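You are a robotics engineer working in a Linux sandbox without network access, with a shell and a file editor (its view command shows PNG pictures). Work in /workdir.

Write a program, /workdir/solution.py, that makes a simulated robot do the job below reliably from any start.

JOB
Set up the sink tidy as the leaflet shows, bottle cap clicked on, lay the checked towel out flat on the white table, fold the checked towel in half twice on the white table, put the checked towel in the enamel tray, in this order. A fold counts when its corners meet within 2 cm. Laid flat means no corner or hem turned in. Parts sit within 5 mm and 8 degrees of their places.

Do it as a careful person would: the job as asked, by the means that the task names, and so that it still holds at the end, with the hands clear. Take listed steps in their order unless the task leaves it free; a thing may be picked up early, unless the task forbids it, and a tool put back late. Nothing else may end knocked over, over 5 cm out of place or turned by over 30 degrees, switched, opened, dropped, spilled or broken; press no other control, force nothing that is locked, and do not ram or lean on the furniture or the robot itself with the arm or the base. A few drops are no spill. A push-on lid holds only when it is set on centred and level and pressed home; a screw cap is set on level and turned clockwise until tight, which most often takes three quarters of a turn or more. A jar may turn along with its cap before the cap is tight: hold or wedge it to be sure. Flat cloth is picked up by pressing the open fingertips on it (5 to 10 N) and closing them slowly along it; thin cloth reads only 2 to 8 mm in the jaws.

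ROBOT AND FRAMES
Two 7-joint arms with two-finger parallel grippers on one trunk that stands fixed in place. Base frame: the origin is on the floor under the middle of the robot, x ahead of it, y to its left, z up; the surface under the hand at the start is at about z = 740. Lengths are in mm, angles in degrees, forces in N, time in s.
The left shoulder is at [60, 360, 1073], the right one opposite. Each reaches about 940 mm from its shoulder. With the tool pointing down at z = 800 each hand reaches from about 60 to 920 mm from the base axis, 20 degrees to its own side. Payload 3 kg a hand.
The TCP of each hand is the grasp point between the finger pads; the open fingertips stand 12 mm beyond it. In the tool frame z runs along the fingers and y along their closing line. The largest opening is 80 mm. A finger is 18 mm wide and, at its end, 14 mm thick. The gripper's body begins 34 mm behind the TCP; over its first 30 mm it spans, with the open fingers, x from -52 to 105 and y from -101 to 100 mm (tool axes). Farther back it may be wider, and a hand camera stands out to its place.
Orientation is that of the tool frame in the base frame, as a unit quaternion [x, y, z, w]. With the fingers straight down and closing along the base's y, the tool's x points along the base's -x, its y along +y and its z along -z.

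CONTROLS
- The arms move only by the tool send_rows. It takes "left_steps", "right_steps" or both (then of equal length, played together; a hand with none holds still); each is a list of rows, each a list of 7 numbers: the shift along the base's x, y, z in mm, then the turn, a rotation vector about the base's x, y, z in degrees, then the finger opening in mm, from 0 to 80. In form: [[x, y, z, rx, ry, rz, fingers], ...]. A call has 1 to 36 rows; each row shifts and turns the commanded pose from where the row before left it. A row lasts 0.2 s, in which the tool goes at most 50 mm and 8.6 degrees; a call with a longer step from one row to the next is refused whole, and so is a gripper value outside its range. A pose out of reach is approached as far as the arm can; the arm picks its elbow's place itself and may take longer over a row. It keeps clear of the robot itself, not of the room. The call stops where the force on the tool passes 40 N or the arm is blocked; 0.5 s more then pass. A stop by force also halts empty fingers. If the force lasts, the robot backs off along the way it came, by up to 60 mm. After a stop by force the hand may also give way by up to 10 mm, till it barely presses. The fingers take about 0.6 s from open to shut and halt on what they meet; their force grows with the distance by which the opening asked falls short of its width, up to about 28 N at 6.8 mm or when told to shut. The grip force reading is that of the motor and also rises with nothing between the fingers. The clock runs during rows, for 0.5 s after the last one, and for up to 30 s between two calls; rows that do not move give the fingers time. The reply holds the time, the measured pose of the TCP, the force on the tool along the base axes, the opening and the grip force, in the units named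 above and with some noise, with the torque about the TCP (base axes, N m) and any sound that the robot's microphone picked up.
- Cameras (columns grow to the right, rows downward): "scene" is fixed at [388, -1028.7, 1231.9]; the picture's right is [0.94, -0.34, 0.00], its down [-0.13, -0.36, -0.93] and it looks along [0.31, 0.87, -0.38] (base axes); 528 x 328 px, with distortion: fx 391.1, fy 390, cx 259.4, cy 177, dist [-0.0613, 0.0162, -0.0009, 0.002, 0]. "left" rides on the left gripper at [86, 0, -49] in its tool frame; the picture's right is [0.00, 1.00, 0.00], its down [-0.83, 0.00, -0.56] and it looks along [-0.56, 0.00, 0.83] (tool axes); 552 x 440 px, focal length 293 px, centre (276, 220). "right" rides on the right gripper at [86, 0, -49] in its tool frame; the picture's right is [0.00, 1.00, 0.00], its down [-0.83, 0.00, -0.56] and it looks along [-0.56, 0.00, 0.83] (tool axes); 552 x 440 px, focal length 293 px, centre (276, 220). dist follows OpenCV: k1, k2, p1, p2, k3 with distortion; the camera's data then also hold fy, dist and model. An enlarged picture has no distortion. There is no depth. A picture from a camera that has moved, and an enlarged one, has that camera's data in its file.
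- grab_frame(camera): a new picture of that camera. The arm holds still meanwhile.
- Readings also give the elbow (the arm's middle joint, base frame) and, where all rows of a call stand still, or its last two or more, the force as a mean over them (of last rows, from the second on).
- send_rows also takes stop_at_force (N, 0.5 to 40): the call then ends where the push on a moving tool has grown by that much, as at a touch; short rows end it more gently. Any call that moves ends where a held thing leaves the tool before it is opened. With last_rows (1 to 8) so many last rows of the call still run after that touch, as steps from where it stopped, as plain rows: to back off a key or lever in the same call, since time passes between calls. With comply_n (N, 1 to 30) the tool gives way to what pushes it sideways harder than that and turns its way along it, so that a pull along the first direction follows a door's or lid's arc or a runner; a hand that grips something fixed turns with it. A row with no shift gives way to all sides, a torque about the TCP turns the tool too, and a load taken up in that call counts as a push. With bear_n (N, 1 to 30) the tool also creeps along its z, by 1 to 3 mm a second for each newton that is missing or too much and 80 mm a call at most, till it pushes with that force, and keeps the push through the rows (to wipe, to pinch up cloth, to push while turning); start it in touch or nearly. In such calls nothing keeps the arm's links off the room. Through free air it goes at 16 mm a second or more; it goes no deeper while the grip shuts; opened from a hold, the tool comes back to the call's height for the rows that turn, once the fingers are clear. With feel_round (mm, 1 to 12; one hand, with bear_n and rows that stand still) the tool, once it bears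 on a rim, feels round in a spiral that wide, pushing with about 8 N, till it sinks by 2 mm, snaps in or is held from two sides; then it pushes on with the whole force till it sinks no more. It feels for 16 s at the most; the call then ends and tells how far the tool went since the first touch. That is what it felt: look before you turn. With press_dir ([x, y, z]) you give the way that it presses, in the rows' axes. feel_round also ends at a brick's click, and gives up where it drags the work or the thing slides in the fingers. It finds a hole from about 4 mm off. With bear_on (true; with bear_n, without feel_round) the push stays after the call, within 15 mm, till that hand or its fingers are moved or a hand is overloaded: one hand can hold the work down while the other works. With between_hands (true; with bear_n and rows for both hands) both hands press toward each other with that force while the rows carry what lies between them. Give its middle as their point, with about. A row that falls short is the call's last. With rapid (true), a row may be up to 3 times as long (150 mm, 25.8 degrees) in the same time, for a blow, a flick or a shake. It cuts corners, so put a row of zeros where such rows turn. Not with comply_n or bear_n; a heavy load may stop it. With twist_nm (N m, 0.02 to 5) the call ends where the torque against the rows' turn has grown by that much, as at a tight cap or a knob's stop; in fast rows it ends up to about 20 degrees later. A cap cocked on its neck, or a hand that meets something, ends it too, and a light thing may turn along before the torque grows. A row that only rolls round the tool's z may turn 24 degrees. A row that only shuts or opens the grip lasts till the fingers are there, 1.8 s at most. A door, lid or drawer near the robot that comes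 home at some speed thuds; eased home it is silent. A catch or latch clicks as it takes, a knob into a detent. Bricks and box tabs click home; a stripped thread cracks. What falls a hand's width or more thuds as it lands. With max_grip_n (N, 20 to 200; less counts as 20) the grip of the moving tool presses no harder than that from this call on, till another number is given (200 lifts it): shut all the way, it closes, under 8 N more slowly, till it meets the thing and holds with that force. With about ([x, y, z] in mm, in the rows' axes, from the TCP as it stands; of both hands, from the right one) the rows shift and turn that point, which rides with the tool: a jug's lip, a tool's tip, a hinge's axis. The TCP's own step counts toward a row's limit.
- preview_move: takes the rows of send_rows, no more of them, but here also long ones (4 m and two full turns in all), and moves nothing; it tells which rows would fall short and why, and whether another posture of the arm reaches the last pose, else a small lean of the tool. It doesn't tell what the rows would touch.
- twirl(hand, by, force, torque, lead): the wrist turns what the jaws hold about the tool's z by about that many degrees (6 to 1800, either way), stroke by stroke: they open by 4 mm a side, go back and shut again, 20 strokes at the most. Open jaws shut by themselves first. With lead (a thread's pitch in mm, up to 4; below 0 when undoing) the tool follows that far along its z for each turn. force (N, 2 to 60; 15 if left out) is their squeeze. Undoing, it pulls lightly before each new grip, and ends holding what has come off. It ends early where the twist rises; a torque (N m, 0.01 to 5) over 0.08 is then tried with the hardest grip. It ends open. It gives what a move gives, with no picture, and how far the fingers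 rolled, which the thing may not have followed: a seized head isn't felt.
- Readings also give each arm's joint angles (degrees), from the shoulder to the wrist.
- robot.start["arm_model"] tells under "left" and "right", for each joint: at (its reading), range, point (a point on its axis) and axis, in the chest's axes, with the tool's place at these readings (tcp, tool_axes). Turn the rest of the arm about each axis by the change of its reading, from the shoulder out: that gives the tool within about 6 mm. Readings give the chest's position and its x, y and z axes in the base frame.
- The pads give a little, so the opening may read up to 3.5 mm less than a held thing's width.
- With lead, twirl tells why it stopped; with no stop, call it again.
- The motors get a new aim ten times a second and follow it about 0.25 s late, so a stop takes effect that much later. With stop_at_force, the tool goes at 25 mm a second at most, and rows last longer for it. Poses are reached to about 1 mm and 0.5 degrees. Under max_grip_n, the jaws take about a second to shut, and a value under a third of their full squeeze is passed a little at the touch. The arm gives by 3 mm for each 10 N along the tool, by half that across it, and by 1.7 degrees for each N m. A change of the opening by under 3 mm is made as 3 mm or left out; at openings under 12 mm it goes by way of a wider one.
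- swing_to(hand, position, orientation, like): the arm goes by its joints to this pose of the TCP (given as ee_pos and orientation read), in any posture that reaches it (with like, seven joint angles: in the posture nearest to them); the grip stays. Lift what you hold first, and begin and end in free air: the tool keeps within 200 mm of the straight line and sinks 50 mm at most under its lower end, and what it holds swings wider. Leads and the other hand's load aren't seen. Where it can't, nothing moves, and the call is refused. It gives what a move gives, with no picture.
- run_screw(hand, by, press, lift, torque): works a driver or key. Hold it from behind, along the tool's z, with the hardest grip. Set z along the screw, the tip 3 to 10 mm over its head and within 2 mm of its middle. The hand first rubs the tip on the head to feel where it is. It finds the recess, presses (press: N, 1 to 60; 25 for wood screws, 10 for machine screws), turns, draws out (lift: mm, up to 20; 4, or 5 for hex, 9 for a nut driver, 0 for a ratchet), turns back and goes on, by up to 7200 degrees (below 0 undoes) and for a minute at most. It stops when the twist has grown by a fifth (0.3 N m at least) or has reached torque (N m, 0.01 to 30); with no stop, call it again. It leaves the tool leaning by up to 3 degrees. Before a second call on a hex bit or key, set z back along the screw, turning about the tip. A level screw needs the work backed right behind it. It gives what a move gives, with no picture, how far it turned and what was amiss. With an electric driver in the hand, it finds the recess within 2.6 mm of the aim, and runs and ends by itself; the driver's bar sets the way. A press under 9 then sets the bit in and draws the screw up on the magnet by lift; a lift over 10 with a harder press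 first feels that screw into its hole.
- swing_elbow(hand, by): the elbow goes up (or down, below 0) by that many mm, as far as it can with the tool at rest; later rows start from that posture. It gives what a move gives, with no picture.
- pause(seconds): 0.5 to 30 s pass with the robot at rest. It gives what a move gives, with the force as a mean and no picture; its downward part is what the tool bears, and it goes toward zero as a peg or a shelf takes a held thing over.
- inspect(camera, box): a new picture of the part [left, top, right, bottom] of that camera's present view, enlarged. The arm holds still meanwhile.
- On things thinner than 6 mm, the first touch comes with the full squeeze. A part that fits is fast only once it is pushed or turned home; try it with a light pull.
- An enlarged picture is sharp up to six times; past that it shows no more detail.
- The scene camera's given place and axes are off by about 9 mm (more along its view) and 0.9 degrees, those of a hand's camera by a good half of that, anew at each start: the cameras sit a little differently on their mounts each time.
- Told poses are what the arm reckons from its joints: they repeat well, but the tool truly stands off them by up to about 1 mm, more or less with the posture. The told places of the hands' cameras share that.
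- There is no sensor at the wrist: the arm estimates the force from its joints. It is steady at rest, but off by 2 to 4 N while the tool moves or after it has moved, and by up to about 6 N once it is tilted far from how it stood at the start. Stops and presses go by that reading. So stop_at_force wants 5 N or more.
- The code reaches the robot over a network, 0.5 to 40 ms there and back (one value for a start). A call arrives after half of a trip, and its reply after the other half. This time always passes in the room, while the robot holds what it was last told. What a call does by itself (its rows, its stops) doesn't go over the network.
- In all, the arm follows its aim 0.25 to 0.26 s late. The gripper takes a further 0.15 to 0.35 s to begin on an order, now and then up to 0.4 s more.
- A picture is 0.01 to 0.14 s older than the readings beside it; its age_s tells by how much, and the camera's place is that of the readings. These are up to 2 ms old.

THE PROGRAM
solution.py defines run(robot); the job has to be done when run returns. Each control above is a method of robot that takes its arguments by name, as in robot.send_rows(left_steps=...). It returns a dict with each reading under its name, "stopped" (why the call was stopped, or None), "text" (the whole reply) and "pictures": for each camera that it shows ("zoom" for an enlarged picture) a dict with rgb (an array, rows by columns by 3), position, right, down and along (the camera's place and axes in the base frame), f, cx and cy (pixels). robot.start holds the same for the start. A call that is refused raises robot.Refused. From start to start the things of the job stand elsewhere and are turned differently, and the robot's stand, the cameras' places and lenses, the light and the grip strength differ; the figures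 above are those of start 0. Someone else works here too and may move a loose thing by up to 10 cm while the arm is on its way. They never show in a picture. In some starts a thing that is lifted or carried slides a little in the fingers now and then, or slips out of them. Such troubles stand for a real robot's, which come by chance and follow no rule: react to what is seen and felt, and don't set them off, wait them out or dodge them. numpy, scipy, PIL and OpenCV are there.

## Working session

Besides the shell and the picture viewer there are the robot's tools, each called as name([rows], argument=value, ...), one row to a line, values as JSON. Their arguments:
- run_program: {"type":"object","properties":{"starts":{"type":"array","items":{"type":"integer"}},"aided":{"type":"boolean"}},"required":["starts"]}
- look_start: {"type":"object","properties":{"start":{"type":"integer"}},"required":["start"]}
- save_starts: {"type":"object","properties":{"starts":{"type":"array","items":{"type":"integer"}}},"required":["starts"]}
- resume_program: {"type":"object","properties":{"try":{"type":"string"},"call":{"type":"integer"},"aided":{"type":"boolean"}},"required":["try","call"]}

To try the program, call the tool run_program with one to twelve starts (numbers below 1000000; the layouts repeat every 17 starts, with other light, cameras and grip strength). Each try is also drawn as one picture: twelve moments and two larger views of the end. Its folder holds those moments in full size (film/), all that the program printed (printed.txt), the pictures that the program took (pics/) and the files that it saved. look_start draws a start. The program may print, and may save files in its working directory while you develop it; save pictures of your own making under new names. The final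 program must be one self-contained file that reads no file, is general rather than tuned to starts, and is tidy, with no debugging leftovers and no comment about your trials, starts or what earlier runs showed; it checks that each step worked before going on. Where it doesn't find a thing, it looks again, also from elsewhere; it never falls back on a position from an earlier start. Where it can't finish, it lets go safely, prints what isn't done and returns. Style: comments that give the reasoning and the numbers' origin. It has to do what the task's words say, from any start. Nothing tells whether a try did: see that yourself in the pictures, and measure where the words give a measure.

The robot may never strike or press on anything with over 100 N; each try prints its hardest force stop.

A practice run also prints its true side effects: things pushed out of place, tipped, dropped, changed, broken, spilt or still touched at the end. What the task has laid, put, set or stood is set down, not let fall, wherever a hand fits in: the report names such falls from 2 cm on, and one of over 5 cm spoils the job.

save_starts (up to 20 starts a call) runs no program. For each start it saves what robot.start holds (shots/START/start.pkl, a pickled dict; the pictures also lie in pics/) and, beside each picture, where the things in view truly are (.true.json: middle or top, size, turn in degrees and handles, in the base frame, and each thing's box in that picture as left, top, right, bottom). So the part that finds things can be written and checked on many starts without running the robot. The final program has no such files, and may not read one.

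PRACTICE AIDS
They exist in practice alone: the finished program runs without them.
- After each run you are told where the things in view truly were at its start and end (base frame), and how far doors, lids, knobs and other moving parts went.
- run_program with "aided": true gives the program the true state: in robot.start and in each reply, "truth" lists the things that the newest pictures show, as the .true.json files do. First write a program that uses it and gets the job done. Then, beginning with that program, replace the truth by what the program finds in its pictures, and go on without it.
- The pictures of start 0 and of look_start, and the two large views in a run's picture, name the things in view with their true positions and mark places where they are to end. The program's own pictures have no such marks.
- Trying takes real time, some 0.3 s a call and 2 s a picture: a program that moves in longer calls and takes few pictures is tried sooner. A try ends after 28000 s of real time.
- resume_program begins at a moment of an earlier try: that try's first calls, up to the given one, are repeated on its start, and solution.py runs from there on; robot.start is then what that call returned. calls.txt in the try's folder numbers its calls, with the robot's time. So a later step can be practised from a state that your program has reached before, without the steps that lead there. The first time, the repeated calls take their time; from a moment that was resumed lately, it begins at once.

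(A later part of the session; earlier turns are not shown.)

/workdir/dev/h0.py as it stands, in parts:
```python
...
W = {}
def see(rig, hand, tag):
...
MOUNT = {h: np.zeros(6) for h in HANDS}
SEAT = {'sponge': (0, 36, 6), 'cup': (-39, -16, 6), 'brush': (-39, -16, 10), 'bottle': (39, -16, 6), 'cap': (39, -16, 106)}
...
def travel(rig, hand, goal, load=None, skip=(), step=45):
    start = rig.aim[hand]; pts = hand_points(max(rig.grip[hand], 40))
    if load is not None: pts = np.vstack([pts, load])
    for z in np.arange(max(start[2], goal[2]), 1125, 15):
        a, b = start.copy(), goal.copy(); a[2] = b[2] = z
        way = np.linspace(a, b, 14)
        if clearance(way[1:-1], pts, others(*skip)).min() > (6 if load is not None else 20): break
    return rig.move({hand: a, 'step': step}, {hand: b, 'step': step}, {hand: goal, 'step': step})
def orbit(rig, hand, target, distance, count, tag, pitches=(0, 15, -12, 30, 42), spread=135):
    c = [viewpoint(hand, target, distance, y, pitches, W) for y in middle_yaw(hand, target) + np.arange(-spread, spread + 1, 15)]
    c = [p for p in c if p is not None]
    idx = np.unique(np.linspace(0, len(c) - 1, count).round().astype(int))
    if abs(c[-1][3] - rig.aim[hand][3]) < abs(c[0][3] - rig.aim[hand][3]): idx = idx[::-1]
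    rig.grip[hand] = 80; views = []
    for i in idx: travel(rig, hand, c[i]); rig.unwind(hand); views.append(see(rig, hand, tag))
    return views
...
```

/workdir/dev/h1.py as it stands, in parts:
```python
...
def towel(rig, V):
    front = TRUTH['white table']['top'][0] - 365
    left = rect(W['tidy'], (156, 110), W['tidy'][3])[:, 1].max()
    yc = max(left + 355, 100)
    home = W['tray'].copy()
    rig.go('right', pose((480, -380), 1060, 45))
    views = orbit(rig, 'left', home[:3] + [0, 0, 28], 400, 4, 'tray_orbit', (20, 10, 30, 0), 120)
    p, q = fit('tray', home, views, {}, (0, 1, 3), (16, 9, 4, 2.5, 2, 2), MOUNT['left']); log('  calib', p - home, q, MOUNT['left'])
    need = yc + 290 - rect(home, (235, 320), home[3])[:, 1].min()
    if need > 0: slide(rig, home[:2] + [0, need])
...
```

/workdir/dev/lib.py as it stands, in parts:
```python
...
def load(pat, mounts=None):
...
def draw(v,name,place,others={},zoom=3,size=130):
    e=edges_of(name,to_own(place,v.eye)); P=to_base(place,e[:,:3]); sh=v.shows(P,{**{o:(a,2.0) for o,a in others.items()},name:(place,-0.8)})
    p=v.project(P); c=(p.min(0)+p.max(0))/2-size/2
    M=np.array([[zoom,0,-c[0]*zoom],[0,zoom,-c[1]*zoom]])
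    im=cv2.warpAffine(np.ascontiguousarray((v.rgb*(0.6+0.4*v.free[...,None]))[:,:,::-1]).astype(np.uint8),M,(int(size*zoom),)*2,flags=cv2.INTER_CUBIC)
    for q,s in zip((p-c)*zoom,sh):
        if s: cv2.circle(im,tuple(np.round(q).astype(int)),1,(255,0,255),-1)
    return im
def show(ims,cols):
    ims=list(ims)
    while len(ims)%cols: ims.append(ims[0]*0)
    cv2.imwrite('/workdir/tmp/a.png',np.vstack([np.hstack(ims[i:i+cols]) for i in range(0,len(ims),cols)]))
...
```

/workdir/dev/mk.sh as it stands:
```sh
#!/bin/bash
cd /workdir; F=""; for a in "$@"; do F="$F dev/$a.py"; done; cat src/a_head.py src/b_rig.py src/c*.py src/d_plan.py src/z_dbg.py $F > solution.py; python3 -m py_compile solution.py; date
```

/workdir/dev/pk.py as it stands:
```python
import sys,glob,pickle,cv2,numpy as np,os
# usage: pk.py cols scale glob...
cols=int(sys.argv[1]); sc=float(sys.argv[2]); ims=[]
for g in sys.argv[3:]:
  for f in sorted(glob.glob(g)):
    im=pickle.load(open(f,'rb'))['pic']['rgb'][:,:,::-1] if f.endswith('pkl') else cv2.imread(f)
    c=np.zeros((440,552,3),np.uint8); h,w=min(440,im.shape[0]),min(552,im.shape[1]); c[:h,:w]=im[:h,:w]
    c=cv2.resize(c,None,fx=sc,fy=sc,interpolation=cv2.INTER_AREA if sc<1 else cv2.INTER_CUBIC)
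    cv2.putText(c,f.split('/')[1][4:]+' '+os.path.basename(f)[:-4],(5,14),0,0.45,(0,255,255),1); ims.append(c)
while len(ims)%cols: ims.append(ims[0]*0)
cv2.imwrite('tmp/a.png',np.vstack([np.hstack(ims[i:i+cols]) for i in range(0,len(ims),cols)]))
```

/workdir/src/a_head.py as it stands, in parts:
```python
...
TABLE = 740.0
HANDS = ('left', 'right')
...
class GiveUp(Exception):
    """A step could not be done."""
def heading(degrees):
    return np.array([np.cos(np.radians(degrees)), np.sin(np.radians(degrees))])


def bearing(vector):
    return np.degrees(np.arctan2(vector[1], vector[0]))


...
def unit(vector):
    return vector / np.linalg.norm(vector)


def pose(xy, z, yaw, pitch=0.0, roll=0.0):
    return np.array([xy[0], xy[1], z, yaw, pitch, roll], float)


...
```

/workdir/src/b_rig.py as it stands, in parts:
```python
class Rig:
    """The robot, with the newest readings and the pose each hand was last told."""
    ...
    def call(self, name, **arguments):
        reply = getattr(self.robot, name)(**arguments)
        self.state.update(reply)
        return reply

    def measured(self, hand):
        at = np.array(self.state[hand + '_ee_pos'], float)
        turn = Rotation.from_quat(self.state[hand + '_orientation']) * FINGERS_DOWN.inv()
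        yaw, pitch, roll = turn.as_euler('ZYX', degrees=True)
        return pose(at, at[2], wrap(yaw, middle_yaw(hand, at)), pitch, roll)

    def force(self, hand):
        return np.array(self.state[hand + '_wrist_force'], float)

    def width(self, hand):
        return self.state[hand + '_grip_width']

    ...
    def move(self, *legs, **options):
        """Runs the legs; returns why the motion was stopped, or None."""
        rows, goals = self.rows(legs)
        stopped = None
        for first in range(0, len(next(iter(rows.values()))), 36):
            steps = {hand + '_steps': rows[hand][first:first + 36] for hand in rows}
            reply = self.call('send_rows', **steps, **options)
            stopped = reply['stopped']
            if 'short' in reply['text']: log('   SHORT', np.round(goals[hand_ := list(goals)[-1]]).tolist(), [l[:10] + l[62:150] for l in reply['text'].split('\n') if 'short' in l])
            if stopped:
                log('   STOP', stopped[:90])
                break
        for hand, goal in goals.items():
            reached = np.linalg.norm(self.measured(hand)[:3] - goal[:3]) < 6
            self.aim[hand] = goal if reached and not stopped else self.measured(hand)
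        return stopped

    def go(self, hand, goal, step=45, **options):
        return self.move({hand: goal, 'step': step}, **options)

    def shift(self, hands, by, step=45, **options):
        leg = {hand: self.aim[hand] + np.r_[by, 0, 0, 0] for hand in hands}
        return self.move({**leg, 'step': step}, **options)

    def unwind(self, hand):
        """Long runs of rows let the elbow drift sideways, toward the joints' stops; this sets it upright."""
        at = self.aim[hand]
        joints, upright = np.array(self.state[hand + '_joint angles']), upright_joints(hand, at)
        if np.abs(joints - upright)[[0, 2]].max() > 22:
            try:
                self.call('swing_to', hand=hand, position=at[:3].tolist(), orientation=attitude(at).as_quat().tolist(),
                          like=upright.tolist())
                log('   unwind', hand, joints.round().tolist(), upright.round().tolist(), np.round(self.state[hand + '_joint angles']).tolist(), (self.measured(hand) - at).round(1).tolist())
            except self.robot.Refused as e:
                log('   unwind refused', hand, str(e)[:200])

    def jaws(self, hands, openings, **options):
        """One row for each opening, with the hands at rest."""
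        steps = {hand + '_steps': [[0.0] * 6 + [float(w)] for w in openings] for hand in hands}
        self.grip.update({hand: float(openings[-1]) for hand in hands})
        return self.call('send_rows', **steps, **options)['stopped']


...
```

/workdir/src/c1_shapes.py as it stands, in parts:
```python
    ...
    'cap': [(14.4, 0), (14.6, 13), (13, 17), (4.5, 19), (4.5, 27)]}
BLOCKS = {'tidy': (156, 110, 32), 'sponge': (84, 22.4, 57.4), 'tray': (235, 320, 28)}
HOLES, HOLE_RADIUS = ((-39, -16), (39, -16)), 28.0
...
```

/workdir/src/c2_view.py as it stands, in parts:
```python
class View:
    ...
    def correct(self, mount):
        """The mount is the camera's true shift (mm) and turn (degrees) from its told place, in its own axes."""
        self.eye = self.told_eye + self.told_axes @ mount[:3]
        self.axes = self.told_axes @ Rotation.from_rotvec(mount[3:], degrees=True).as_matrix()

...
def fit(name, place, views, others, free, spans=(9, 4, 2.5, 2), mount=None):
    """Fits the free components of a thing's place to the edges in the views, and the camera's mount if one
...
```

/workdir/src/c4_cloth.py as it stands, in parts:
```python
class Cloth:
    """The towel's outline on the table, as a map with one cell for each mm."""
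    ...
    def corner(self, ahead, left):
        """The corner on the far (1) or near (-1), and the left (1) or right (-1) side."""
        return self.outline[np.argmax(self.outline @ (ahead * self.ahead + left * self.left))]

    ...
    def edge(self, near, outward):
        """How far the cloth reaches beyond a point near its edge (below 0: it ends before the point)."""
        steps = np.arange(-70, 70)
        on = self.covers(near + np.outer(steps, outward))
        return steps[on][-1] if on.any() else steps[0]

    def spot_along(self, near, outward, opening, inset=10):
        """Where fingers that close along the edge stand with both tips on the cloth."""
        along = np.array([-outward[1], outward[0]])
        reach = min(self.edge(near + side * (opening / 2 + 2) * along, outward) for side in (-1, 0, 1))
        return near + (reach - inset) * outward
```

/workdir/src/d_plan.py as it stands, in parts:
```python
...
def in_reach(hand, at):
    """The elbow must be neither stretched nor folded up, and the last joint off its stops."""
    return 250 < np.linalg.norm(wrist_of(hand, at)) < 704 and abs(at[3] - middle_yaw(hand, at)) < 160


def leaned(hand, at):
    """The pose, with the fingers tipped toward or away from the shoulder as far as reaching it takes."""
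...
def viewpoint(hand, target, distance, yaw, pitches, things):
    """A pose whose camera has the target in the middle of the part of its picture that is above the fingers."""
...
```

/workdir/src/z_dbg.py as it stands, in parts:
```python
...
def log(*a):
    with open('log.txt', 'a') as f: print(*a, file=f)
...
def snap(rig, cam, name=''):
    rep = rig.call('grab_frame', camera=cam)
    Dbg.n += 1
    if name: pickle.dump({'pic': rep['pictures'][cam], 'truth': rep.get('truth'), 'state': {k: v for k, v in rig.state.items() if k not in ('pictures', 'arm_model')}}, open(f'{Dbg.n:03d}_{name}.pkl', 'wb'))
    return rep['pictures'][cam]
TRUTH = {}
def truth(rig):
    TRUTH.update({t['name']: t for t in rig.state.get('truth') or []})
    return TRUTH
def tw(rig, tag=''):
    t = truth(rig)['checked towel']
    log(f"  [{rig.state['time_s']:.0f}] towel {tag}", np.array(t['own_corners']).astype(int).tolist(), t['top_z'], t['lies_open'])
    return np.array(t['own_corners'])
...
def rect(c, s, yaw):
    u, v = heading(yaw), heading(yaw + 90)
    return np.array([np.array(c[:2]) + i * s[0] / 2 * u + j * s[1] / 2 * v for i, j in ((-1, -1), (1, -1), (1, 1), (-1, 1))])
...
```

```bash
cd /workdir; for s in 1 4 7; do echo "== $s"; grep -n -B4 -A5 "left the tool" runs/019_start$s/log.txt | head -11 | cut -c1-170; done; grep -h -i -E "slip|fell|drop" runs/019_start{1,4,7}/*.txt | cut -c1-300 | head; ls runs/019_start1 | grep -v pkl
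```

```text
== 1
1-   unwind right [-22.0, 17.0, 24.0, 117.0, -9.0, 48.0, -174.0] [1.0, 15.0, 0.0, 117.0, 0.0, 47.0, -180.0] [-1.0, 16.0, 2.0, 117.0, -1.0, 47.0, -179.0] [-0.3, 0.4, 0.3, 
2-   unwind right [33.0, 52.0, -35.0, 66.0, 29.0, 70.0, 63.0] [12.0, 46.0, 0.0, 67.0, 0.0, 66.0, 75.0] [12.0, 47.0, -1.0, 67.0, 0.0, 66.0, 75.0] [-0.1, 0.1, 0.5, -0.0, -0
3-  plan sponge [ 804. -208.  794.  -84.    0.    0.] [ 611. -362.  800.  -76.    0.    0.] [16. 16.  0.]
4-[40] sponge gripped: r p=[803.7, -208.1, 794.2] F=[-0.5, 0.1, 0.5] w=19.2
5:   STOP stopped in row 4 (right hand): the held thing left the tool; the commanded pose is now the
6-[41] over: r p=[765.2, -238.9, 835.5] F=[0.3, -0.1, 0.0] w=19.2
7-   error [-153.9 -122.7] 6 z -0.5
8-   STOP stopped in row 10 (right hand): the force on the tool changed by as much as was asked; the
9-[46] in (want 800.0): r p=[456.8, -484.2, 802.9] F=[-0.6, 0.6, 0.5] w=19.2
10-   TILT sponge 16 sponge_in
--
== 4
34-   unwind right [25.0, 44.0, -33.0, 79.0, 25.0, 64.0, 62.0] [1.0, 39.0, 0.0, 80.0, 0.0, 61.0, 75.0] [1.0, 39.0, 1.0, 80.0, -0.0, 61.0, 75.0] [0.4, -0.2, 0.4, 0.0, 0.2,
35-   unwind right [-27.0, 46.0, 40.0, 79.0, -31.0, 66.0, -150.0] [1.0, 39.0, 0.0, 80.0, 0.0, 61.0, -165.0] [0.0, 39.0, 2.0, 80.0, -1.0, 61.0, -165.0] [0.2, 0.3, -0.1, -0
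36-  plan cap [ 786. -341.  756.   15.    0.    0.] [ 553. -421.  862.   11.    0.    0.] [16.  10.9  0. ]
37-[175] cap gripped: r p=[786.2, -341.4, 755.8] F=[0.0, -1.8, -1.9] w=28.3
38:   STOP stopped in row 11 (right hand): the held thing left the tool; the commanded pose is now th
39-[178] over: r p=[641.2, -390.9, 885.0] F=[0.3, -1.0, -0.8] w=0.0
40-   error [-233.3  -79.3] -123 z -129.0
41-[185] touch: r p=[319.2, -500.9, 850.8] F=[0.3, -1.3, -0.2] w=0.0
42-[187] pressed: r p=[319.2, -500.8, 837.4] F=[0.2, -0.4, -1.1] w=0.0
43-dth: 0.0
== 7
7-[45] in (want 800.0): r p=[521.2, -348.0, 799.4] F=[-0.8, -1.4, 1.2] w=20.0
8-   SEATED sponge [-1.5, -0.1, 0.0] 0
9-  plan cup [ 532. -203.  802.   31.    0.    0.] [ 460. -373.  808.    9.    0.    0.] [16. 16.  0.]
10-[67] cup gripped: r p=[531.5, -202.9, 801.8] F=[-1.0, -1.5, 0.4] w=53.5
11:   STOP stopped in row 7 (right hand): the held thing left the tool; the commanded pose is now the
12-   TILT cup 90 cup_over
13-[69] over: r p=[492.5, -296.3, 873.1] F=[-0.5, -0.1, 0.2] w=0.0
14-   error [   6.3 -152.6] 87 z -75.10000000000002
15-[74] in (want 808.0): r p=[467.1, -525.8, 804.9] F=[-0.9, -0.8, -0.4] w=0.0
16-   TILT cup 90 cup_in
--
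calls.txt
film
film.png
log.txt
pics
printed.txt
solution.py
```

```bash
cd /workdir; for s in 0 2 5 10 13 14; do grep -c "left the tool" runs/017_start$s/log.txt; done; for s in 1 3 4 6 7 8 9 11 12 13 15 16; do echo "== $s: $(cat runs/019_start$s/printed.txt | tr '\n' ' ' | cut -c1-330)"; grep -E "hang \[" runs/019_start$s/log.txt | tr '\n' ' '; echo; done
```

```text
1
0
0
0
0
0
== 1: BAD sponge [156. 107.   6.] pass 94 0.64 778.0 114 98; miss corner; miss corner; pass 21 0.96 750.0 178 140;  FOLD1 [19, 26] FOLD2 ('along', 80, 10, 12) 0 [23, 52, 18, 46, 69, 10] 
   hang [342, 345, 20, 29, 364, 324]    hang [33, 49, 14, 42, 57, 22] 
== 3: BAD sponge [-222.    2.    6.] pass 86 0.66 773.0 121 96; pass 26 0.92 756.0 167 126; miss corner; miss corner; pass 26 0.82 770.0 149 114; pass 26 0.95 758.0 173 134;  FOLD1 [19, 23] FOLD2 ('along', 60, 20, 12) 0 [17, 175, 329, 246, 253, 331] 
   hang [339, 336, 22, 21, 356, 318]    hang [27, 213, 102, 209, 221, 119] 
   hang [353, 348, 21, 17, 369, 332]    hang [36, 49, 19, 26, 53, 26] 
== 6: miss corner; pass 26 0.92 762.0 169 136; miss corner; miss corner; pass 66 0.72 763.0 130 108; pass 26 0.98 759.0 179 137; miss corner; pass 82 0.71 767.0 130 102;  FOLD1 [86, 42] FOLD2 ('across', 50, 10, 5) 0 [86, 158, 142, 206, 290, 76] 
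   hang [252, 246, 64, 49, 298, 199]    hang [86, 156, 139, 272, 285, 151] 
== 7: BAD cup [   6. -153.   10.] BAD brush [-1. -1.  4.] pass 26 0.94 764.0 172 138;  FOLD1 [10, 11] miss middle2; FOLD2 ('across', 70, 14, 14) 0 [118, 98, 38, 29, 135, 83] 
   hang [341, 346, 8, 26, 354, 333]    hang [66, 62, 27, 29, 75, 63] 
== 8: pass 26 0.96 767.0 174 138; miss middle1;  FOLD1 [43, 65] miss middle2; miss middle2; FOLD2 ('across', 40, 14, 10) 0 [81, 170, 25, 99, 174, 86] 
   hang [348, 346, 47, 61, 393, 301]    hang [65, 152, 29, 99, 154, 62] 
== 9: pass 26 0.9 773.0 162 127; miss corner; miss corner; miss corner; GAVE UP miss corner 

   hang [340, 346, 23, 30, 369, 317]    hang [25, 42, 22, 55, 57, 14] 
   hang [344, 345, 16, 17, 361, 328]    hang [24, 28, 16, 28, 43, 12] 
== 13: pass 26 0.94 765.0 172 137; miss corner; pass 58 0.79 774.0 143 120; miss corner; miss corner; pass 26 0.91 766.0 164 128; pass 50 0.89 774.0 159 126;  FOLD1 [77, 25] FOLD2 ('across', 50, 10, 5) 3 [50, 99, 334, 281, 278, 349] 
   hang [336, 286, 62, 11, 326, 295]    hang [17, 98, 323, 262, 275, 313] 
== 15: pass 66 0.82 771.0 149 114; miss corner; miss corner; pass 21 0.94 761.0 172 140;  FOLD1 [22, 29] FOLD2 ('across', 70, 14, 14) 3 [29, 197, 156, 342, 348, 157] 
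   hang [337, 340, 35, 24, 361, 316]    hang [83, 196, 166, 353, 339, 215] 
== 16: pass 26 0.88 763.0 161 125; miss corner; pass 30 0.89 766.0 163 125; pass 26 0.95 765.0 173 132; miss corner; pass 34 0.93 765.0 169 130;  FOLD1 [35, 73] FOLD2 ('across', 40, 14, 10) 3 [36, 151, 172, 278, 292, 173] 
   hang [321, 335, 32, 67, 365, 293]    hang [88, 154, 163, 305, 290, 214] 
```

```bash
cd /workdir; python3 dev/pk.py 3 0.9 'runs/019_start12/*_pass.pkl' 'runs/019_start12/*_hang1.pkl' 'runs/019_start12/*_fold1.pkl' 'runs/019_start12/*_lifted.pkl' 'runs/019_start12/*_fold2.pkl' 'runs/019_start12/*_loaded.pkl'; grep -E "towel|cloth|pinch" runs/019_start12/log.txt | cut -c1-170; python3 -c "
import pickle,glob
d=pickle.load(open(glob.glob('runs/019_start12/*_fold2.pkl')[0],'rb'))
print([t for t in d['truth'] if 'towel' in t['name']])"
```

```text
  [216] towel pleated [[447, 47, 741], [748, -78, 741], [820, 126, 743], [520, 257, 741]] 781.0 0.4
   cloth 71852 64 True [363. 232.] -26 [[447.0, 48.0], [748.0, -78.0], [822.0, 123.0], [520.0, 267.0]]
   pinch [[7.4, 5.9], [7.4, 7.5]] [749.1 748. ] [2.2, 2.4]
  [267] towel pass [[411, -174, 741], [750, -141, 741], [717, 350, 741], [405, 342, 741]] 760.0 0.96
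   cloth 175659 139 True [356. 536.] 0 [[410.0, -175.0], [749.0, -144.0], [718.0, 351.0], [407.0, 344.0]]
   pinch [[5.6, 5.2], [8.1, 7.2]] [749.8 749.8] [2.4, 2.4]
  [296] towel  [[360, -34, 778], [704, -34, 779], [721, -35, 780], [376, -33, 777]] 1033.0 0.07
  [320] towel fold1 [[359, -23, 742], [696, -15, 741], [723, -9, 741], [374, -11, 741]] 761.0 0.52
   cloth 94603 74 True [377. 263.] -1 [[358.0, -21.0], [722.0, -9.0], [731.0, 232.0], [366.0, 234.0]]
   pinch [[9.5, 15.2], [9.4, 19.7]] [750.  752.9] [2.0, 4.0]
  [354] towel  [[398, -156, 811], [407, -178, 814], [422, -186, 792], [404, -170, 806]] 979.0 0.09
  [377] towel fold2 [[393, -207, 743], [408, -221, 744], [429, -224, 741], [405, -203, 741]] 794.0 0.17
   cloth 28591 25 True [262. 146.] 10 [[404.0, -268.0], [657.0, -251.0], [601.0, -122.0], [411.0, -159.0]]
   pinch [[9.1, 9.4], [9.7, 9.3]] [754.8 756.6] [2.9, 4.0]
  [442] towel loaded [[423, 102, 745], [377, 34, 759], [410, 7, 763], [445, 96, 745]] 792.0 0.29
   cloth 52482 49 True [251. 292.] -25 [[372.0, 28.0], [585.0, -70.0], [648.0, 136.0], [418.0, 159.0]]
[{'name': 'checked towel', 'centre': [528.0, -206.0, 754.0], 'corners': [[417.0, -158.0, 753.0], [408.0, -272.0, 745.0], [651.0, -251.0, 744.0], [604.0, -128.0, 748.0]], 'top_z': 794.0, 'own_corners': [[393.0, -207.0, 743.0], [408.0, -221.0, 744.0], [429.0, -224.0, 741.0], [405.0, -203.0, 741.0]], 'lies_open': 0.17}, {'name': 'towel tray', 'top': [601.0, 552.0, 744.0], 'size': [229.0, 314.0], 'yaw': -72.0}]
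```

View /workdir/tmp/a.png

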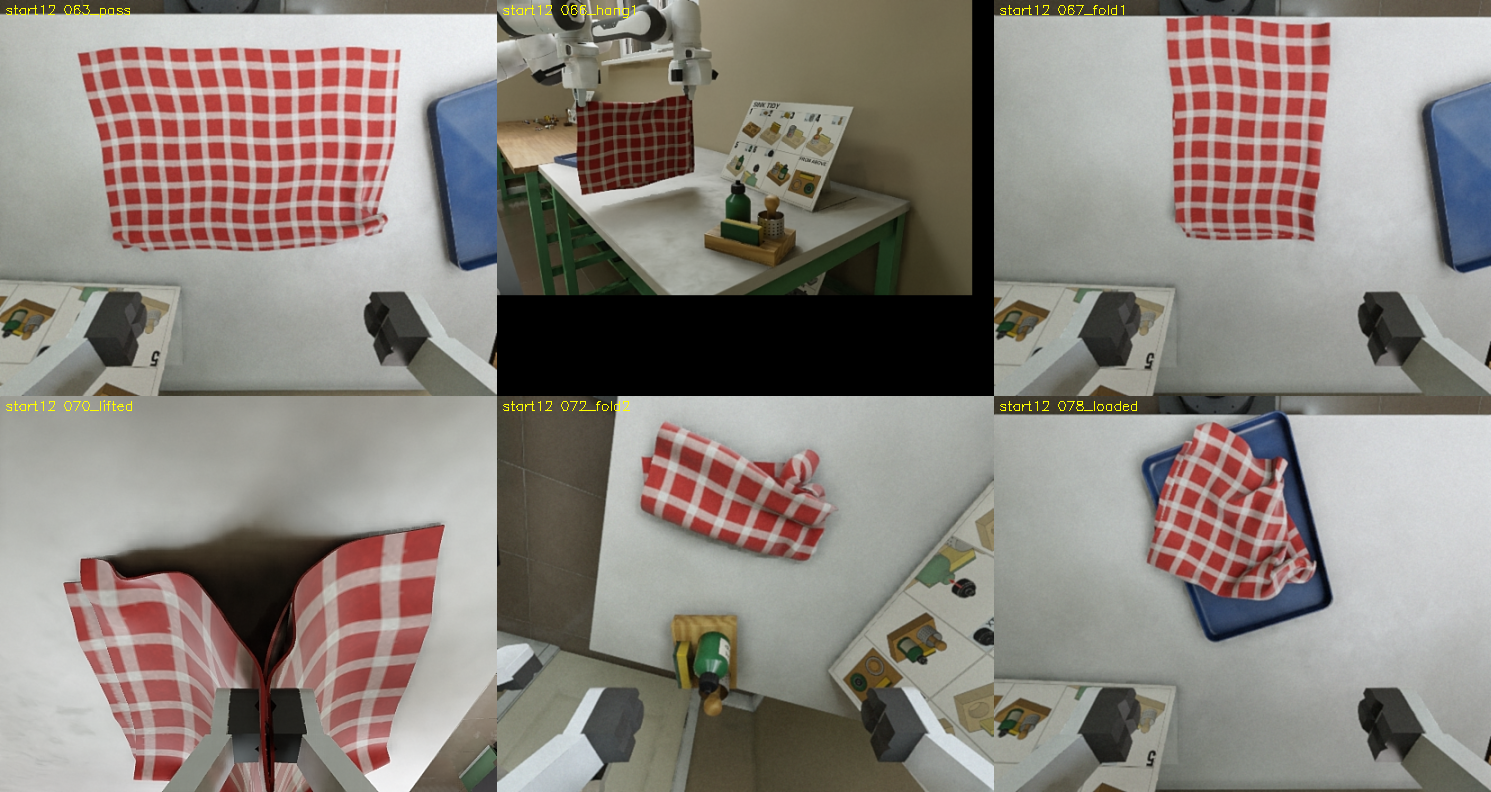

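```bash
cd /workdir; python3 - <<'E'
import re,glob,numpy as np,ast
for f in sorted(glob.glob('runs/01[79]_*/log.txt')):
    L=[l for l in open(f) if '] towel' in l]
    R=[(re.search(r'towel (\w*)',l).group(1),np.array(ast.literal_eval(re.search(r'\[\[.*\]\]',l).group(0))),l.split()[-1]) for l in L]
    for i,(t,c,o) in enumerate(R):
        if t=='fold1':
            p=R[i-2][1]; h=R[i-1][1]; n=lambda a:int(np.linalg.norm(a[:2]))
            print(f[5:-8],R[i-2][2],'sides',n(p[0]-p[1]),n(p[1]-p[2]),n(p[2]-p[3]),n(p[3]-p[0]),'diag',n(p[0]-p[2]),n(p[1]-p[3]),'c0',p[0,:2],'hang',h[3]-h[0],h[2]-h[1],'laid',(c[3]-c[0])[:2],(c[2]-c[1])[:2])
E
```

```text
017_start0 0.97 sides 350 488 347 514 diag 619 600 c0 [ 326 -116] hang [13  1  0] [ 13   2 -12] laid [11 11] [13  0]
017_start5 0.98 sides 342 508 326 516 diag 615 606 c0 [ 342 -169] hang [22 -1 -9] [18  3  1] laid [18  2] [16 14]
019_start1 0.96 sides 336 502 344 503 diag 618 594 c0 [ 419 -148] hang [18  9  0] [21 19  4] laid [19  3] [21 15]
019_start11 0.92 sides 321 496 322 514 diag 611 585 c0 [ 421 -181] hang [23  1 -1] [29  7  1] laid [20  8] [35  3]
019_start12 0.96 sides 340 492 312 516 diag 606 593 c0 [ 411 -174] hang [16  1 -1] [17 -1  1] laid [15 12] [27  6]
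019_start13 0.89 sides 313 516 277 484 diag 596 563 c0 [ 317 -152] hang [42 -5 46] [-10  -4  -2] laid [-2 77] [-22  -6]
019_start15 0.94 sides 328 507 324 499 diag 615 584 c0 [ 364 -151] hang [20 29  0] [24  1  1] laid [20 10] [23 17]
019_start16 0.93 sides 266 467 328 504 diag 600 533 c0 [ 325 -130] hang [ 29 -14  -1] [ 43 -39  34] laid [34 10] [73  5]
019_start3 0.95 sides 305 510 305 508 diag 583 604 c0 [431 -32] hang [20 10 -1] [ 18 -10   6] laid [16  8] [12 19]
019_start4 0.97 sides 350 497 338 510 diag 621 598 c0 [ 428 -157] hang [21  2 -1] [16  1  6] laid [18  9] [14 18]
019_start6 0.71 sides 266 506 251 475 diag 579 528 c0 [ 333 -149] hang [ 55 -30 -14] [47  8 10] laid [ 85 -13] [40  9]
019_start7 0.94 sides 328 495 316 516 diag 605 592 c0 [ 410 -168] hang [ 8  2 -2] [ 14   4 -21] laid [5 8] [ 8 -8]
019_start8 0.96 sides 349 499 300 515 diag 606 596 c0 [ 426 -146] hang [47 -6 -3] [45 -3 41] laid [43  2] [43 48]
```

```bash
cd /workdir; grep -h "MOVED" runs/01[79]_*/log.txt | cut -c1-200 | head -12; cat > tmp/t.py <<'E'
exec(open('/workdir/dev/lib.py').read())
R=sorted(glob.glob('/workdir/runs/019_*'))[:8]
D=[(load(r+'/*_tray_orbit.pkl'),load(r+'/*_tray_hover.pkl')) for r in R]
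print(D[0][0][0].truth['enamel tray'], [len(d[0]) for d in D])
for size in [(235,320,28),(230,315,28),(230,315,24),(232,316,26)]:
    BLOCKS['tray']=size; M=[];Q=[];E=[]
    for V,H in D:
        m=np.zeros(6); [v.correct(m) for v in V]; T=V[0].T['tray']
        p,q=fit('tray',T,V,{},(0,1,3),(16,9,4,2.5,2,2),m); M.append(m);Q.append(q);E.append((p-T)[[0,1,3]])
    print(size,np.mean(M,0),np.std(M,0),np.mean(Q).round(3),np.mean(E,0),np.std(E,0))
V=D[0][0]; show([draw(v,'tray',v.T['tray'],{},1.5,330) for v in V],4)
E
python3 tmp/t.py
```

```text
   MOVED tray [494. 106. 740. -97.] [480.  86. 740. -89.] edge
   MOVED tray [480.  86. 740. -89.] [480. 232. 740. -87.] loaded
   MOVED brush [ 471. -431.  740. -110.    0.    0.] [ 418. -452.  740. -116.    0.    0.] sponge_in
   MOVED tray [685. 628. 740. -90.   0.   0.] [675. 628. 740. -92.   0.   0.] corner
   MOVED cup [ 454. -220.  736. -118.    0.    0.] [ 475. -180.  739. -118.    0.    0.] fold2
{'name': 'enamel tray', 'centre': [650.0, 488.0, 754.0], 'size': [235.0, 320.0, 28.0], 'yaw': -78.0, 'tilt': 0, 'foot_top_z': [740.0, 768.0]} [4, 4, 4, 4, 4, 4, 4, 4]
(235, 320, 28) [ 2.79  3.71 -8.07  0.02  0.12  0.03] [2.7  2.65 4.1  0.16 0.23 0.05] 0.974 [ 0.77 -0.53 -0.03] [0.61 0.88 0.23]
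(230, 315, 28) [ 2.06  2.35 -1.76 -0.09  0.16  0.04] [2.71 3.11 3.33 0.3  0.25 0.05] 0.924 [ 1.59 -0.06 -0.09] [2.64 1.12 0.29]
(230, 315, 24) [ 2.2   1.3   0.27 -0.02  0.18  0.04] [2.61 2.52 4.54 0.2  0.25 0.05] 0.932 [ 1.12  0.93 -0.01] [0.92 2.03 0.23]
(232, 316, 26) [ 2.55  1.86 -1.34 -0.01  0.14  0.04] [2.66 2.05 3.43 0.22 0.23 0.05] 0.979 [ 0.63 -0.34 -0.03] [0.52 0.9  0.22]
```

```bash
cd /workdir; grep -c "  plan" runs/01[79]_*/log.txt | tr '\n' ' '; sed -i "s/'tray': (235, 320, 28)}/'tray': (232, 316, 26)}/" src/c1_shapes.py
python3 - <<'E'
s=open('dev/h0.py').read()
s=s.replace("for z in np.arange(max(start[2], goal[2]), 1125, 15):","for z in np.arange(max(start[2], goal[2]), 1200, 15):")
open('dev/h0.py','w').write(s)
s=open('src/b_rig.py').read()
s=s.replace("""                log('   STOP', stopped[:90])""","""                if 'as was asked' not in stopped: log('   STOP', stopped[:90], np.round([self.measured(h) for h in goals]).tolist())""")
s=s.replace("""                log('   unwind', hand, joints.round().tolist(), upright.round().tolist(), np.round(self.state[hand + '_joint angles']).tolist(), (self.measured(hand) - at).round(1).tolist())\n""","")
open('src/b_rig.py','w').write(s)
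E
cat > dev/h2.py <<'E'
def bear(rig, spots, force, layers=1):
    """spots: hand -> pose; goes down and presses"""
    hands = list(spots)
    at = lambda z: {h: np.r_[spots[h][:2], z, spots[h][3:]] for h in hands}
    rig.move(at(820), {**at(795), 'step': 13})
    zero = {h: rig.force(h)[2] for h in hands}
    rig.move({**at(754 + 2 * layers), 'step': 11})
    done = set(); hist = []
    for k in range(14):
        lack = {h: force - (rig.force(h)[2] - zero[h]) for h in hands}; hist.append([round(float(force - v), 1) for h, v in lack.items()])
        done |= {h for h in hands if lack[h] < 0.5}
        if len(done) == len(hands): break
        rig.move({h: rig.aim[h] - np.r_[0, 0, np.clip((lack[h] + 0.5) / 3.8, 0.6, 2.5), 0, 0, 0] for h in hands if h not in done})
    log('   bear', hist[-2:], [round(rig.aim[h][2], 1) for h in hands], [rig.state[h + '_torque'] for h in hands])
    return {h: rig.aim[h][2] for h in hands}
def approach(rig, spots, opening):
    rig.grip.update({h: opening for h in spots})
    rig.move({h: np.r_[rig.aim[h][:2], max(rig.aim[h][2], 940), rig.aim[h][3:]] for h in spots}, {h: leaned(h, np.r_[g[:2], 940, g[3:]]) for h, g in spots.items()})
    for h in spots: rig.unwind(h)
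def take(rig, spots, opening, force, tag, layers=1, inward=None):
    approach(rig, spots, opening); hands = list(spots)
    for k in range(3):
        z = bear(rig, spots, force, layers)
        rig.jaws(hands, [0], max_grip_n=20)
        rig.move({**{h: rig.aim[h] + [0, 0, 20, 0, 0, 0] for h in hands}, 'step': 10}, max_grip_n=200)
        log('   held', tag, [rig.width(h) for h in hands])
        miss = [h for h in hands if rig.width(h) <= 0.9]
        if not miss: return z
        print('miss', tag, end='; ')
        rig.shift(hands, (0, 0, -16), 9); rig.jaws(hands, [opening])
        for h in miss: spots[h][:2] += 7 * unit(inward - spots[h][:2])
        rig.shift(hands, (0, 0, 60))
    raise GiveUp('miss ' + tag)
def up(rig, hands): rig.shift(hands, (0, 0, 30), 15); rig.shift(hands, (0, 0, 150))
def to_z(rig, z, gap, step=4): rig.move({**{h: np.r_[rig.aim[h][:2], z[h] + gap, rig.aim[h][3:]] for h in z}, 'step': step})
def overview(rig, xy, name, height=2, distance=470):
    rig.grip.update(left=80, right=80)
    rig.move({'left': viewpoint('left', np.r_[xy, TABLE], distance, 0, (20, 12, 4, -4, -12), {}), 'right': pose((480, -380), 1060, 45)})
    for h in HANDS: rig.unwind(h)
    c = Cloth(see(rig, 'left', name), height); t = tw(rig, name)
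    log('   cloth', c.area, c.checks, c.whole, c.size.round(), round(c.turn), [c.corner(*s).tolist() for s in ((-1, -1), (1, -1), (1, 1), (-1, 1))])
    return c, t
def state(c): t = TRUTH['checked towel']; return f"{t['lies_open']} z{t['top_z']:.0f} a{c.area // 1000} n{c.checks}"
def spread4(t): return round(max(np.linalg.norm(a - b) for a in t for b in t))
def slide(rig, to):
    t = W['tray']; p = t[:2] + 116 * heading(t[3]); h = 'left'; rig.grip[h] = 24
    travel(rig, h, pose(p, 900, t[3] + 90)); rig.unwind(h)
    rig.move({h: pose(p, 800, t[3] + 90)}, {h: pose(p, 766, t[3] + 90), 'step': 17})
    rig.jaws([h], [0]); rig.shift([h], (*(to - t[:2]), 0), 22)
    rig.jaws([h], [24]); rig.shift([h], (0, 0, 200)); see(rig, h, ''); log('   tray', W['tray'], to, t[3])
def pair(xy, z, half, turn, step, roll=0):
    d = half * heading(turn)
    return {'left': leaned('left', pose(xy + d, z, turn - 180, 0, -roll)), 'right': leaned('right', pose(xy - d, z, turn, 0, roll)), 'step': step}
def corner_spots(c, end, opening, inset):
    G = {}; flap = 0
    for h, side in (('left', 1), ('right', -1)):
        p = c.corner(end, side) - end * (opening / 2 + inset) * c.ahead
        for k in range(80):
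            p = c.spot_along(p, side * c.left, opening)
            if in_reach(h, pose(p, 750, c.turn - side * 90)) and p[0] > 330: break
            p = p - end * 4 * c.ahead
        G[h] = pose(p, 870, c.turn - side * 90); flap += 4 * k
    return G, flap
def spread(rig, c, near, yc, V):
    (far, lack_f), (nr, lack_n) = corner_spots(c, 1, 40, V['inset']), corner_spots(c, -1, 40, V['inset'])
    end, G = (1, far) if lack_f <= lack_n else (-1, nr); flap = 20 + V['inset']
    z = take(rig, G, 40, 7, 'corner', 1, c.middle)
    half = max(170, np.linalg.norm(G['left'][:2] - G['right'][:2]) / 2 - 10)
    two = lambda x, z, step: pair(np.array([x, yc]), z, half, 90, step)
    rig.shift(HANDS, (-20 * end, 0, 50), 20)
    hem = near - 55 if end > 0 else near + 375
    stop = near + 345 - flap - 20 - V['back'] if end > 0 else near + flap + 20 + V['back']
    rig.move(two(hem + 130 * end, 1080, 30), two(hem, 1120, 25))
    half = 245
    st = rig.move(two(hem, 1120, 5), stop_at_force=8)
    half = (rig.measured('left')[1] - rig.measured('right')[1]) / 2 - (6 if st else 2)
    rig.move(two(hem, 1020 if end > 0 else 1070, 25), two(stop - 100 * end, 825, 25), two(stop - 10 * end, 765, 15), two(stop, 757, 6))
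    to_z(rig, z, V['gap']); rig.jaws(HANDS, [V['wide']], max_grip_n=20)
    if V['back']: rig.shift(HANDS, (end * V['back'], 0, 0), 8)
    up(rig, HANDS)
    print('pass', end, min(lack_f, lack_n), end=' ')
    return end
def smooth(rig, c, end, way):
    G = {h: pose(c.corner(end, side) - 13 * end * c.ahead - 11 * side * c.left, 870, c.turn - side * 90) for h, side in (('left', 1), ('right', -1))}
    approach(rig, G, 0); bear(rig, G, 5)
    rig.move({**{h: rig.aim[h] + np.r_[way * end * c.ahead + side * 5 * c.left, 0, 0, 0, 0] for h, side in (('left', 1), ('right', -1))}, 'step': 6})
    up(rig, HANDS)
def fold_line(a, b, c, d):
    """a goes onto b, c onto d: point on the line and direction from a to b"""
    return (a + b + c + d) / 4, unit(b - a + d - c)
def release(rig, z, kind, v, half, m, b):
    if kind == 'push': to_z(rig, z, 12); rig.jaws(HANDS, [24]); rig.shift(HANDS, (*(18 * v), 4), 8)
    if kind == 'wipe': to_z(rig, z, 12); rig.jaws(HANDS, [40]); rig.shift(HANDS, (*(65 * v), 4), 8)
    if kind == 'open': to_z(rig, z, 8); rig.jaws(HANDS, [80])
    if kind == 'roll': rig.move(pair(m, 772, half, b, 5, -22)); rig.jaws(HANDS, [30]); rig.shift(HANDS, (*(30 * v), 20), 8)
    up(rig, HANDS)
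def towel(rig, V):
    front = TRUTH['white table']['top'][0] - 365; near = np.clip(380, front + 30, front + 85)
    left = max([rect(W['tidy'], (156, 110), W['tidy'][3])[:, 1].max()] + [W[k][1] + 30 for k in SEAT])
    yc = max(left + 345, 100)
    home = W['tray'].copy()
    rig.go('right', pose((480, -380), 1060, 45))
    views = orbit(rig, 'left', home[:3] + [0, 0, 28], 400, 4, '', (20, 10, 30, 0), 120)
    p, q = fit('tray', home, views, {}, (0, 1, 3), (16, 9, 4, 2.5, 2, 2), MOUNT['left'])
    need = yc + 290 - rect(home, (235, 320), home[3])[:, 1].min()
    if need > 0: slide(rig, home[:2] + [0, need])
    c, t = overview(rig, np.array(TRUTH['checked towel']['corners']).mean(0)[:2], 'pleated')
    mid = np.array([near + 172, yc])
    end = spread(rig, c, near, yc, V)
    c, t = overview(rig, mid, 'pass'); print(state(c), end='; ')
    smooth(rig, c, end, 22)
    c, t = overview(rig, mid, 'smooth'); print('smooth', state(c))
    m, v = fold_line(c.corner(-1, -1), c.corner(-1, 1), c.corner(1, -1), c.corner(1, 1))
    m = m - 5 * v; u = np.array([v[1], -v[0]]); a = bearing(u)
    f, n = c.spot_along(m + 170 * u, u, 50), c.spot_along(m - 170 * u, -u, 50)
    half = np.linalg.norm(f - n) / 2; m = (f + n) / 2
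    z = take(rig, {'left': pose(f, 870, a - 180), 'right': pose(n, 870, a)}, 50, 9, 'middle1', 1, m)
    x = near + 172; y0 = yc - 130; row = lambda y, z, step: pair(np.array([x, y]), z, half, 0, step)
    rig.move(pair(m, 830, half, a, 15), pair(m, 1030, half, a, 20), row(y0 - 5, 1030, 15)); snap(rig, 'scene', 'hang1'); tw(rig, 'hang1')
    rig.move(row(y0, 1000, 12), row(y0 + 205, 790, 15), row(y0 + 245, 768, 8))
    release(rig, z, V['rel1'], heading(90), half, np.array([x, y0 + 245]), 0)
    c, t = overview(rig, np.array([x, y0 + 128]), 'fold1', 3, 360); print('FOLD1', V['rel1'], (t[3] - t[0])[:2], (t[2] - t[1])[:2], state(c))
    l, r = (c.corner(1, 1) + c.corner(-1, 1)) / 2, (c.corner(1, -1) + c.corner(-1, -1)) / 2
    v = unit(l - r); a = bearing(v); u = heading(a - 90); l, r = l + V['off'] * u, r + V['off'] * u
    l = c.spot_along(l, v, 80, V['in2']); r = c.spot_along(r, -v, 80, 20)
    half = np.linalg.norm(l - r) / 2; m = (l + r) / 2
    z = take(rig, {'left': pose(l, 870, a - 180), 'right': pose(r, 870, a)}, 80, V['f2'], 'middle2', 2, m)
    b = home[3] + 90; v = heading(b + 90); last = home[:2] - (117 + 60) * v; last[0] = np.clip(last[0], 470, 680)
    row = lambda s, z, step: pair(last + s * v, z, half, b, step)
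    rig.move(pair(m, 830, half, a, 15)); see(rig, 'right', 'lifted'); see(rig, 'left', 'lifted')
    rig.move(pair(m, 950, half, a, 20), row(-170, 950, 18)); snap(rig, 'scene', 'hang2'); tw(rig, 'hang2')
    rig.move(row(-165, 900, 12), row(-65, 795, 13), row(-30, 775, 8)); snap(rig, 'scene', 'laid2'); t = tw(rig, 'laid2'); print('laid', spread4(t), end=' ')
    release(rig, z, V['rel2'], v, half, last - 30 * v, b)
    c, t = overview(rig, last - 86 * v, 'fold2', 6, 300); print('FOLD2', V['rel2'], spread4(t), (t - t.mean(0))[:, :2].round().astype(int).tolist(), state(c))
    if spread4(t) > 60: return
    if need > 0: slide(rig, home[:2])
    h = 'left'; u = heading(c.turn); w = heading(c.turn + 90); p = c.middle + 86 * w; p = p + c.edge(p, w) * w
    pin = V['pin']; G = {h: pose(p - pin * w + 30 * w, 870, c.turn, 0, 4)}
    approach(rig, G, 60); z = bear(rig, G, 8, 4); see(rig, h, 'pinned')
    steps = [[*(-3 * w), 0, 0, 0, 0, 60.0 - 6 * k] for k in range(1, 11)]
    rig.call('send_rows', left_steps=[[float(x) for x in r] for r in steps] + [[0.0] * 7] * 3); rig.aim[h][:2] -= 30 * w; rig.grip[h] = 0
    rig.shift([h], (0, 0, 45), 10); see(rig, h, 'regrip'); print('regrip', pin, rig.width(h), spread4(tw(rig, 'regrip')), end=' ')
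    t = W['tray']; b = t[3] + 90; v = heading(b + 90)
    rig.move({h: pose(t[:2] - 117 * v, 815, b), 'step': 12}, {h: pose(t[:2] + 40 * v, 810, b), 'step': 12}, {h: pose(t[:2] + 66 * v, 772, b), 'step': 8})
    snap(rig, 'scene', 'hang3'); rig.jaws([h], [50]); up(rig, [h])
    c, t = overview(rig, t[:2], 'loaded', 10, 300); print('LOADED', spread4(t), state(c))
TIDYX = [501, 646, 609, 547, 568, 578, 513, 502, 617, 607, 581, 556, 569, 422, 651, 461, 671]
ORDER = [1, 4, 7, 12, 13, 15, 0, 3, 6, 8, 9, 11, 16, 2, 5, 10, 14]
def run(robot):
    rig = Rig(robot); truth(rig)
    try:
        rig.move({'left': pose((540, 380), 1120, 0, 20), 'right': pose((520, -340), 1120, 0, 20)})
        see(rig, 'right', ''); see(rig, 'left', '')
        rig.move({'left': pose((660, 260), 1100, 0, 12), 'right': pose((680, -340), 1100, 0, 12)})
        see(rig, 'right', ''); see(rig, 'left', '')
        k = ORDER.index(TIDYX.index(int(W['tidy'][0])))
        V = {'inset': (6, 14, 14)[k % 3], 'gap': (0, 0, 0.5)[k % 3], 'wide': (44, 44, 30)[k % 3], 'back': (0, 0, 20)[k % 3],
             'rel1': ('push', 'wipe', 'open', 'roll')[k % 4], 'rel2': ('wipe', 'open', 'roll')[k // 2 % 3], 'off': -4, 'in2': (20, 35)[k % 2], 'f2': 18, 'pin': (30, 40)[k % 2]}
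        towel(rig, V)
    except GiveUp as e: print('GAVE UP', e)
E
dev/mk.sh h0 h2; python3 -c "import solution"
```

```text
runs/017_start0/log.txt:5 runs/017_start10/log.txt:5 runs/017_start13/log.txt:5 runs/017_start14/log.txt:5 runs/017_start2/log.txt:6 runs/017_start5/log.txt:5 runs/019_start1/log.txt:5 runs/019_start11/log.txt:5 runs/019_start12/log.txt:5 runs/019_start13/log.txt:5 runs/019_start15/log.txt:5 runs/019_start16/log.txt:5 runs/019_start3/log.txt:6 runs/019_start4/log.txt:5 runs/019_start6/log.txt:5 runs/019_start7/log.txt:5 runs/019_start8/log.txt:5 runs/019_start9/log.txt:6 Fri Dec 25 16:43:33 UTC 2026
```

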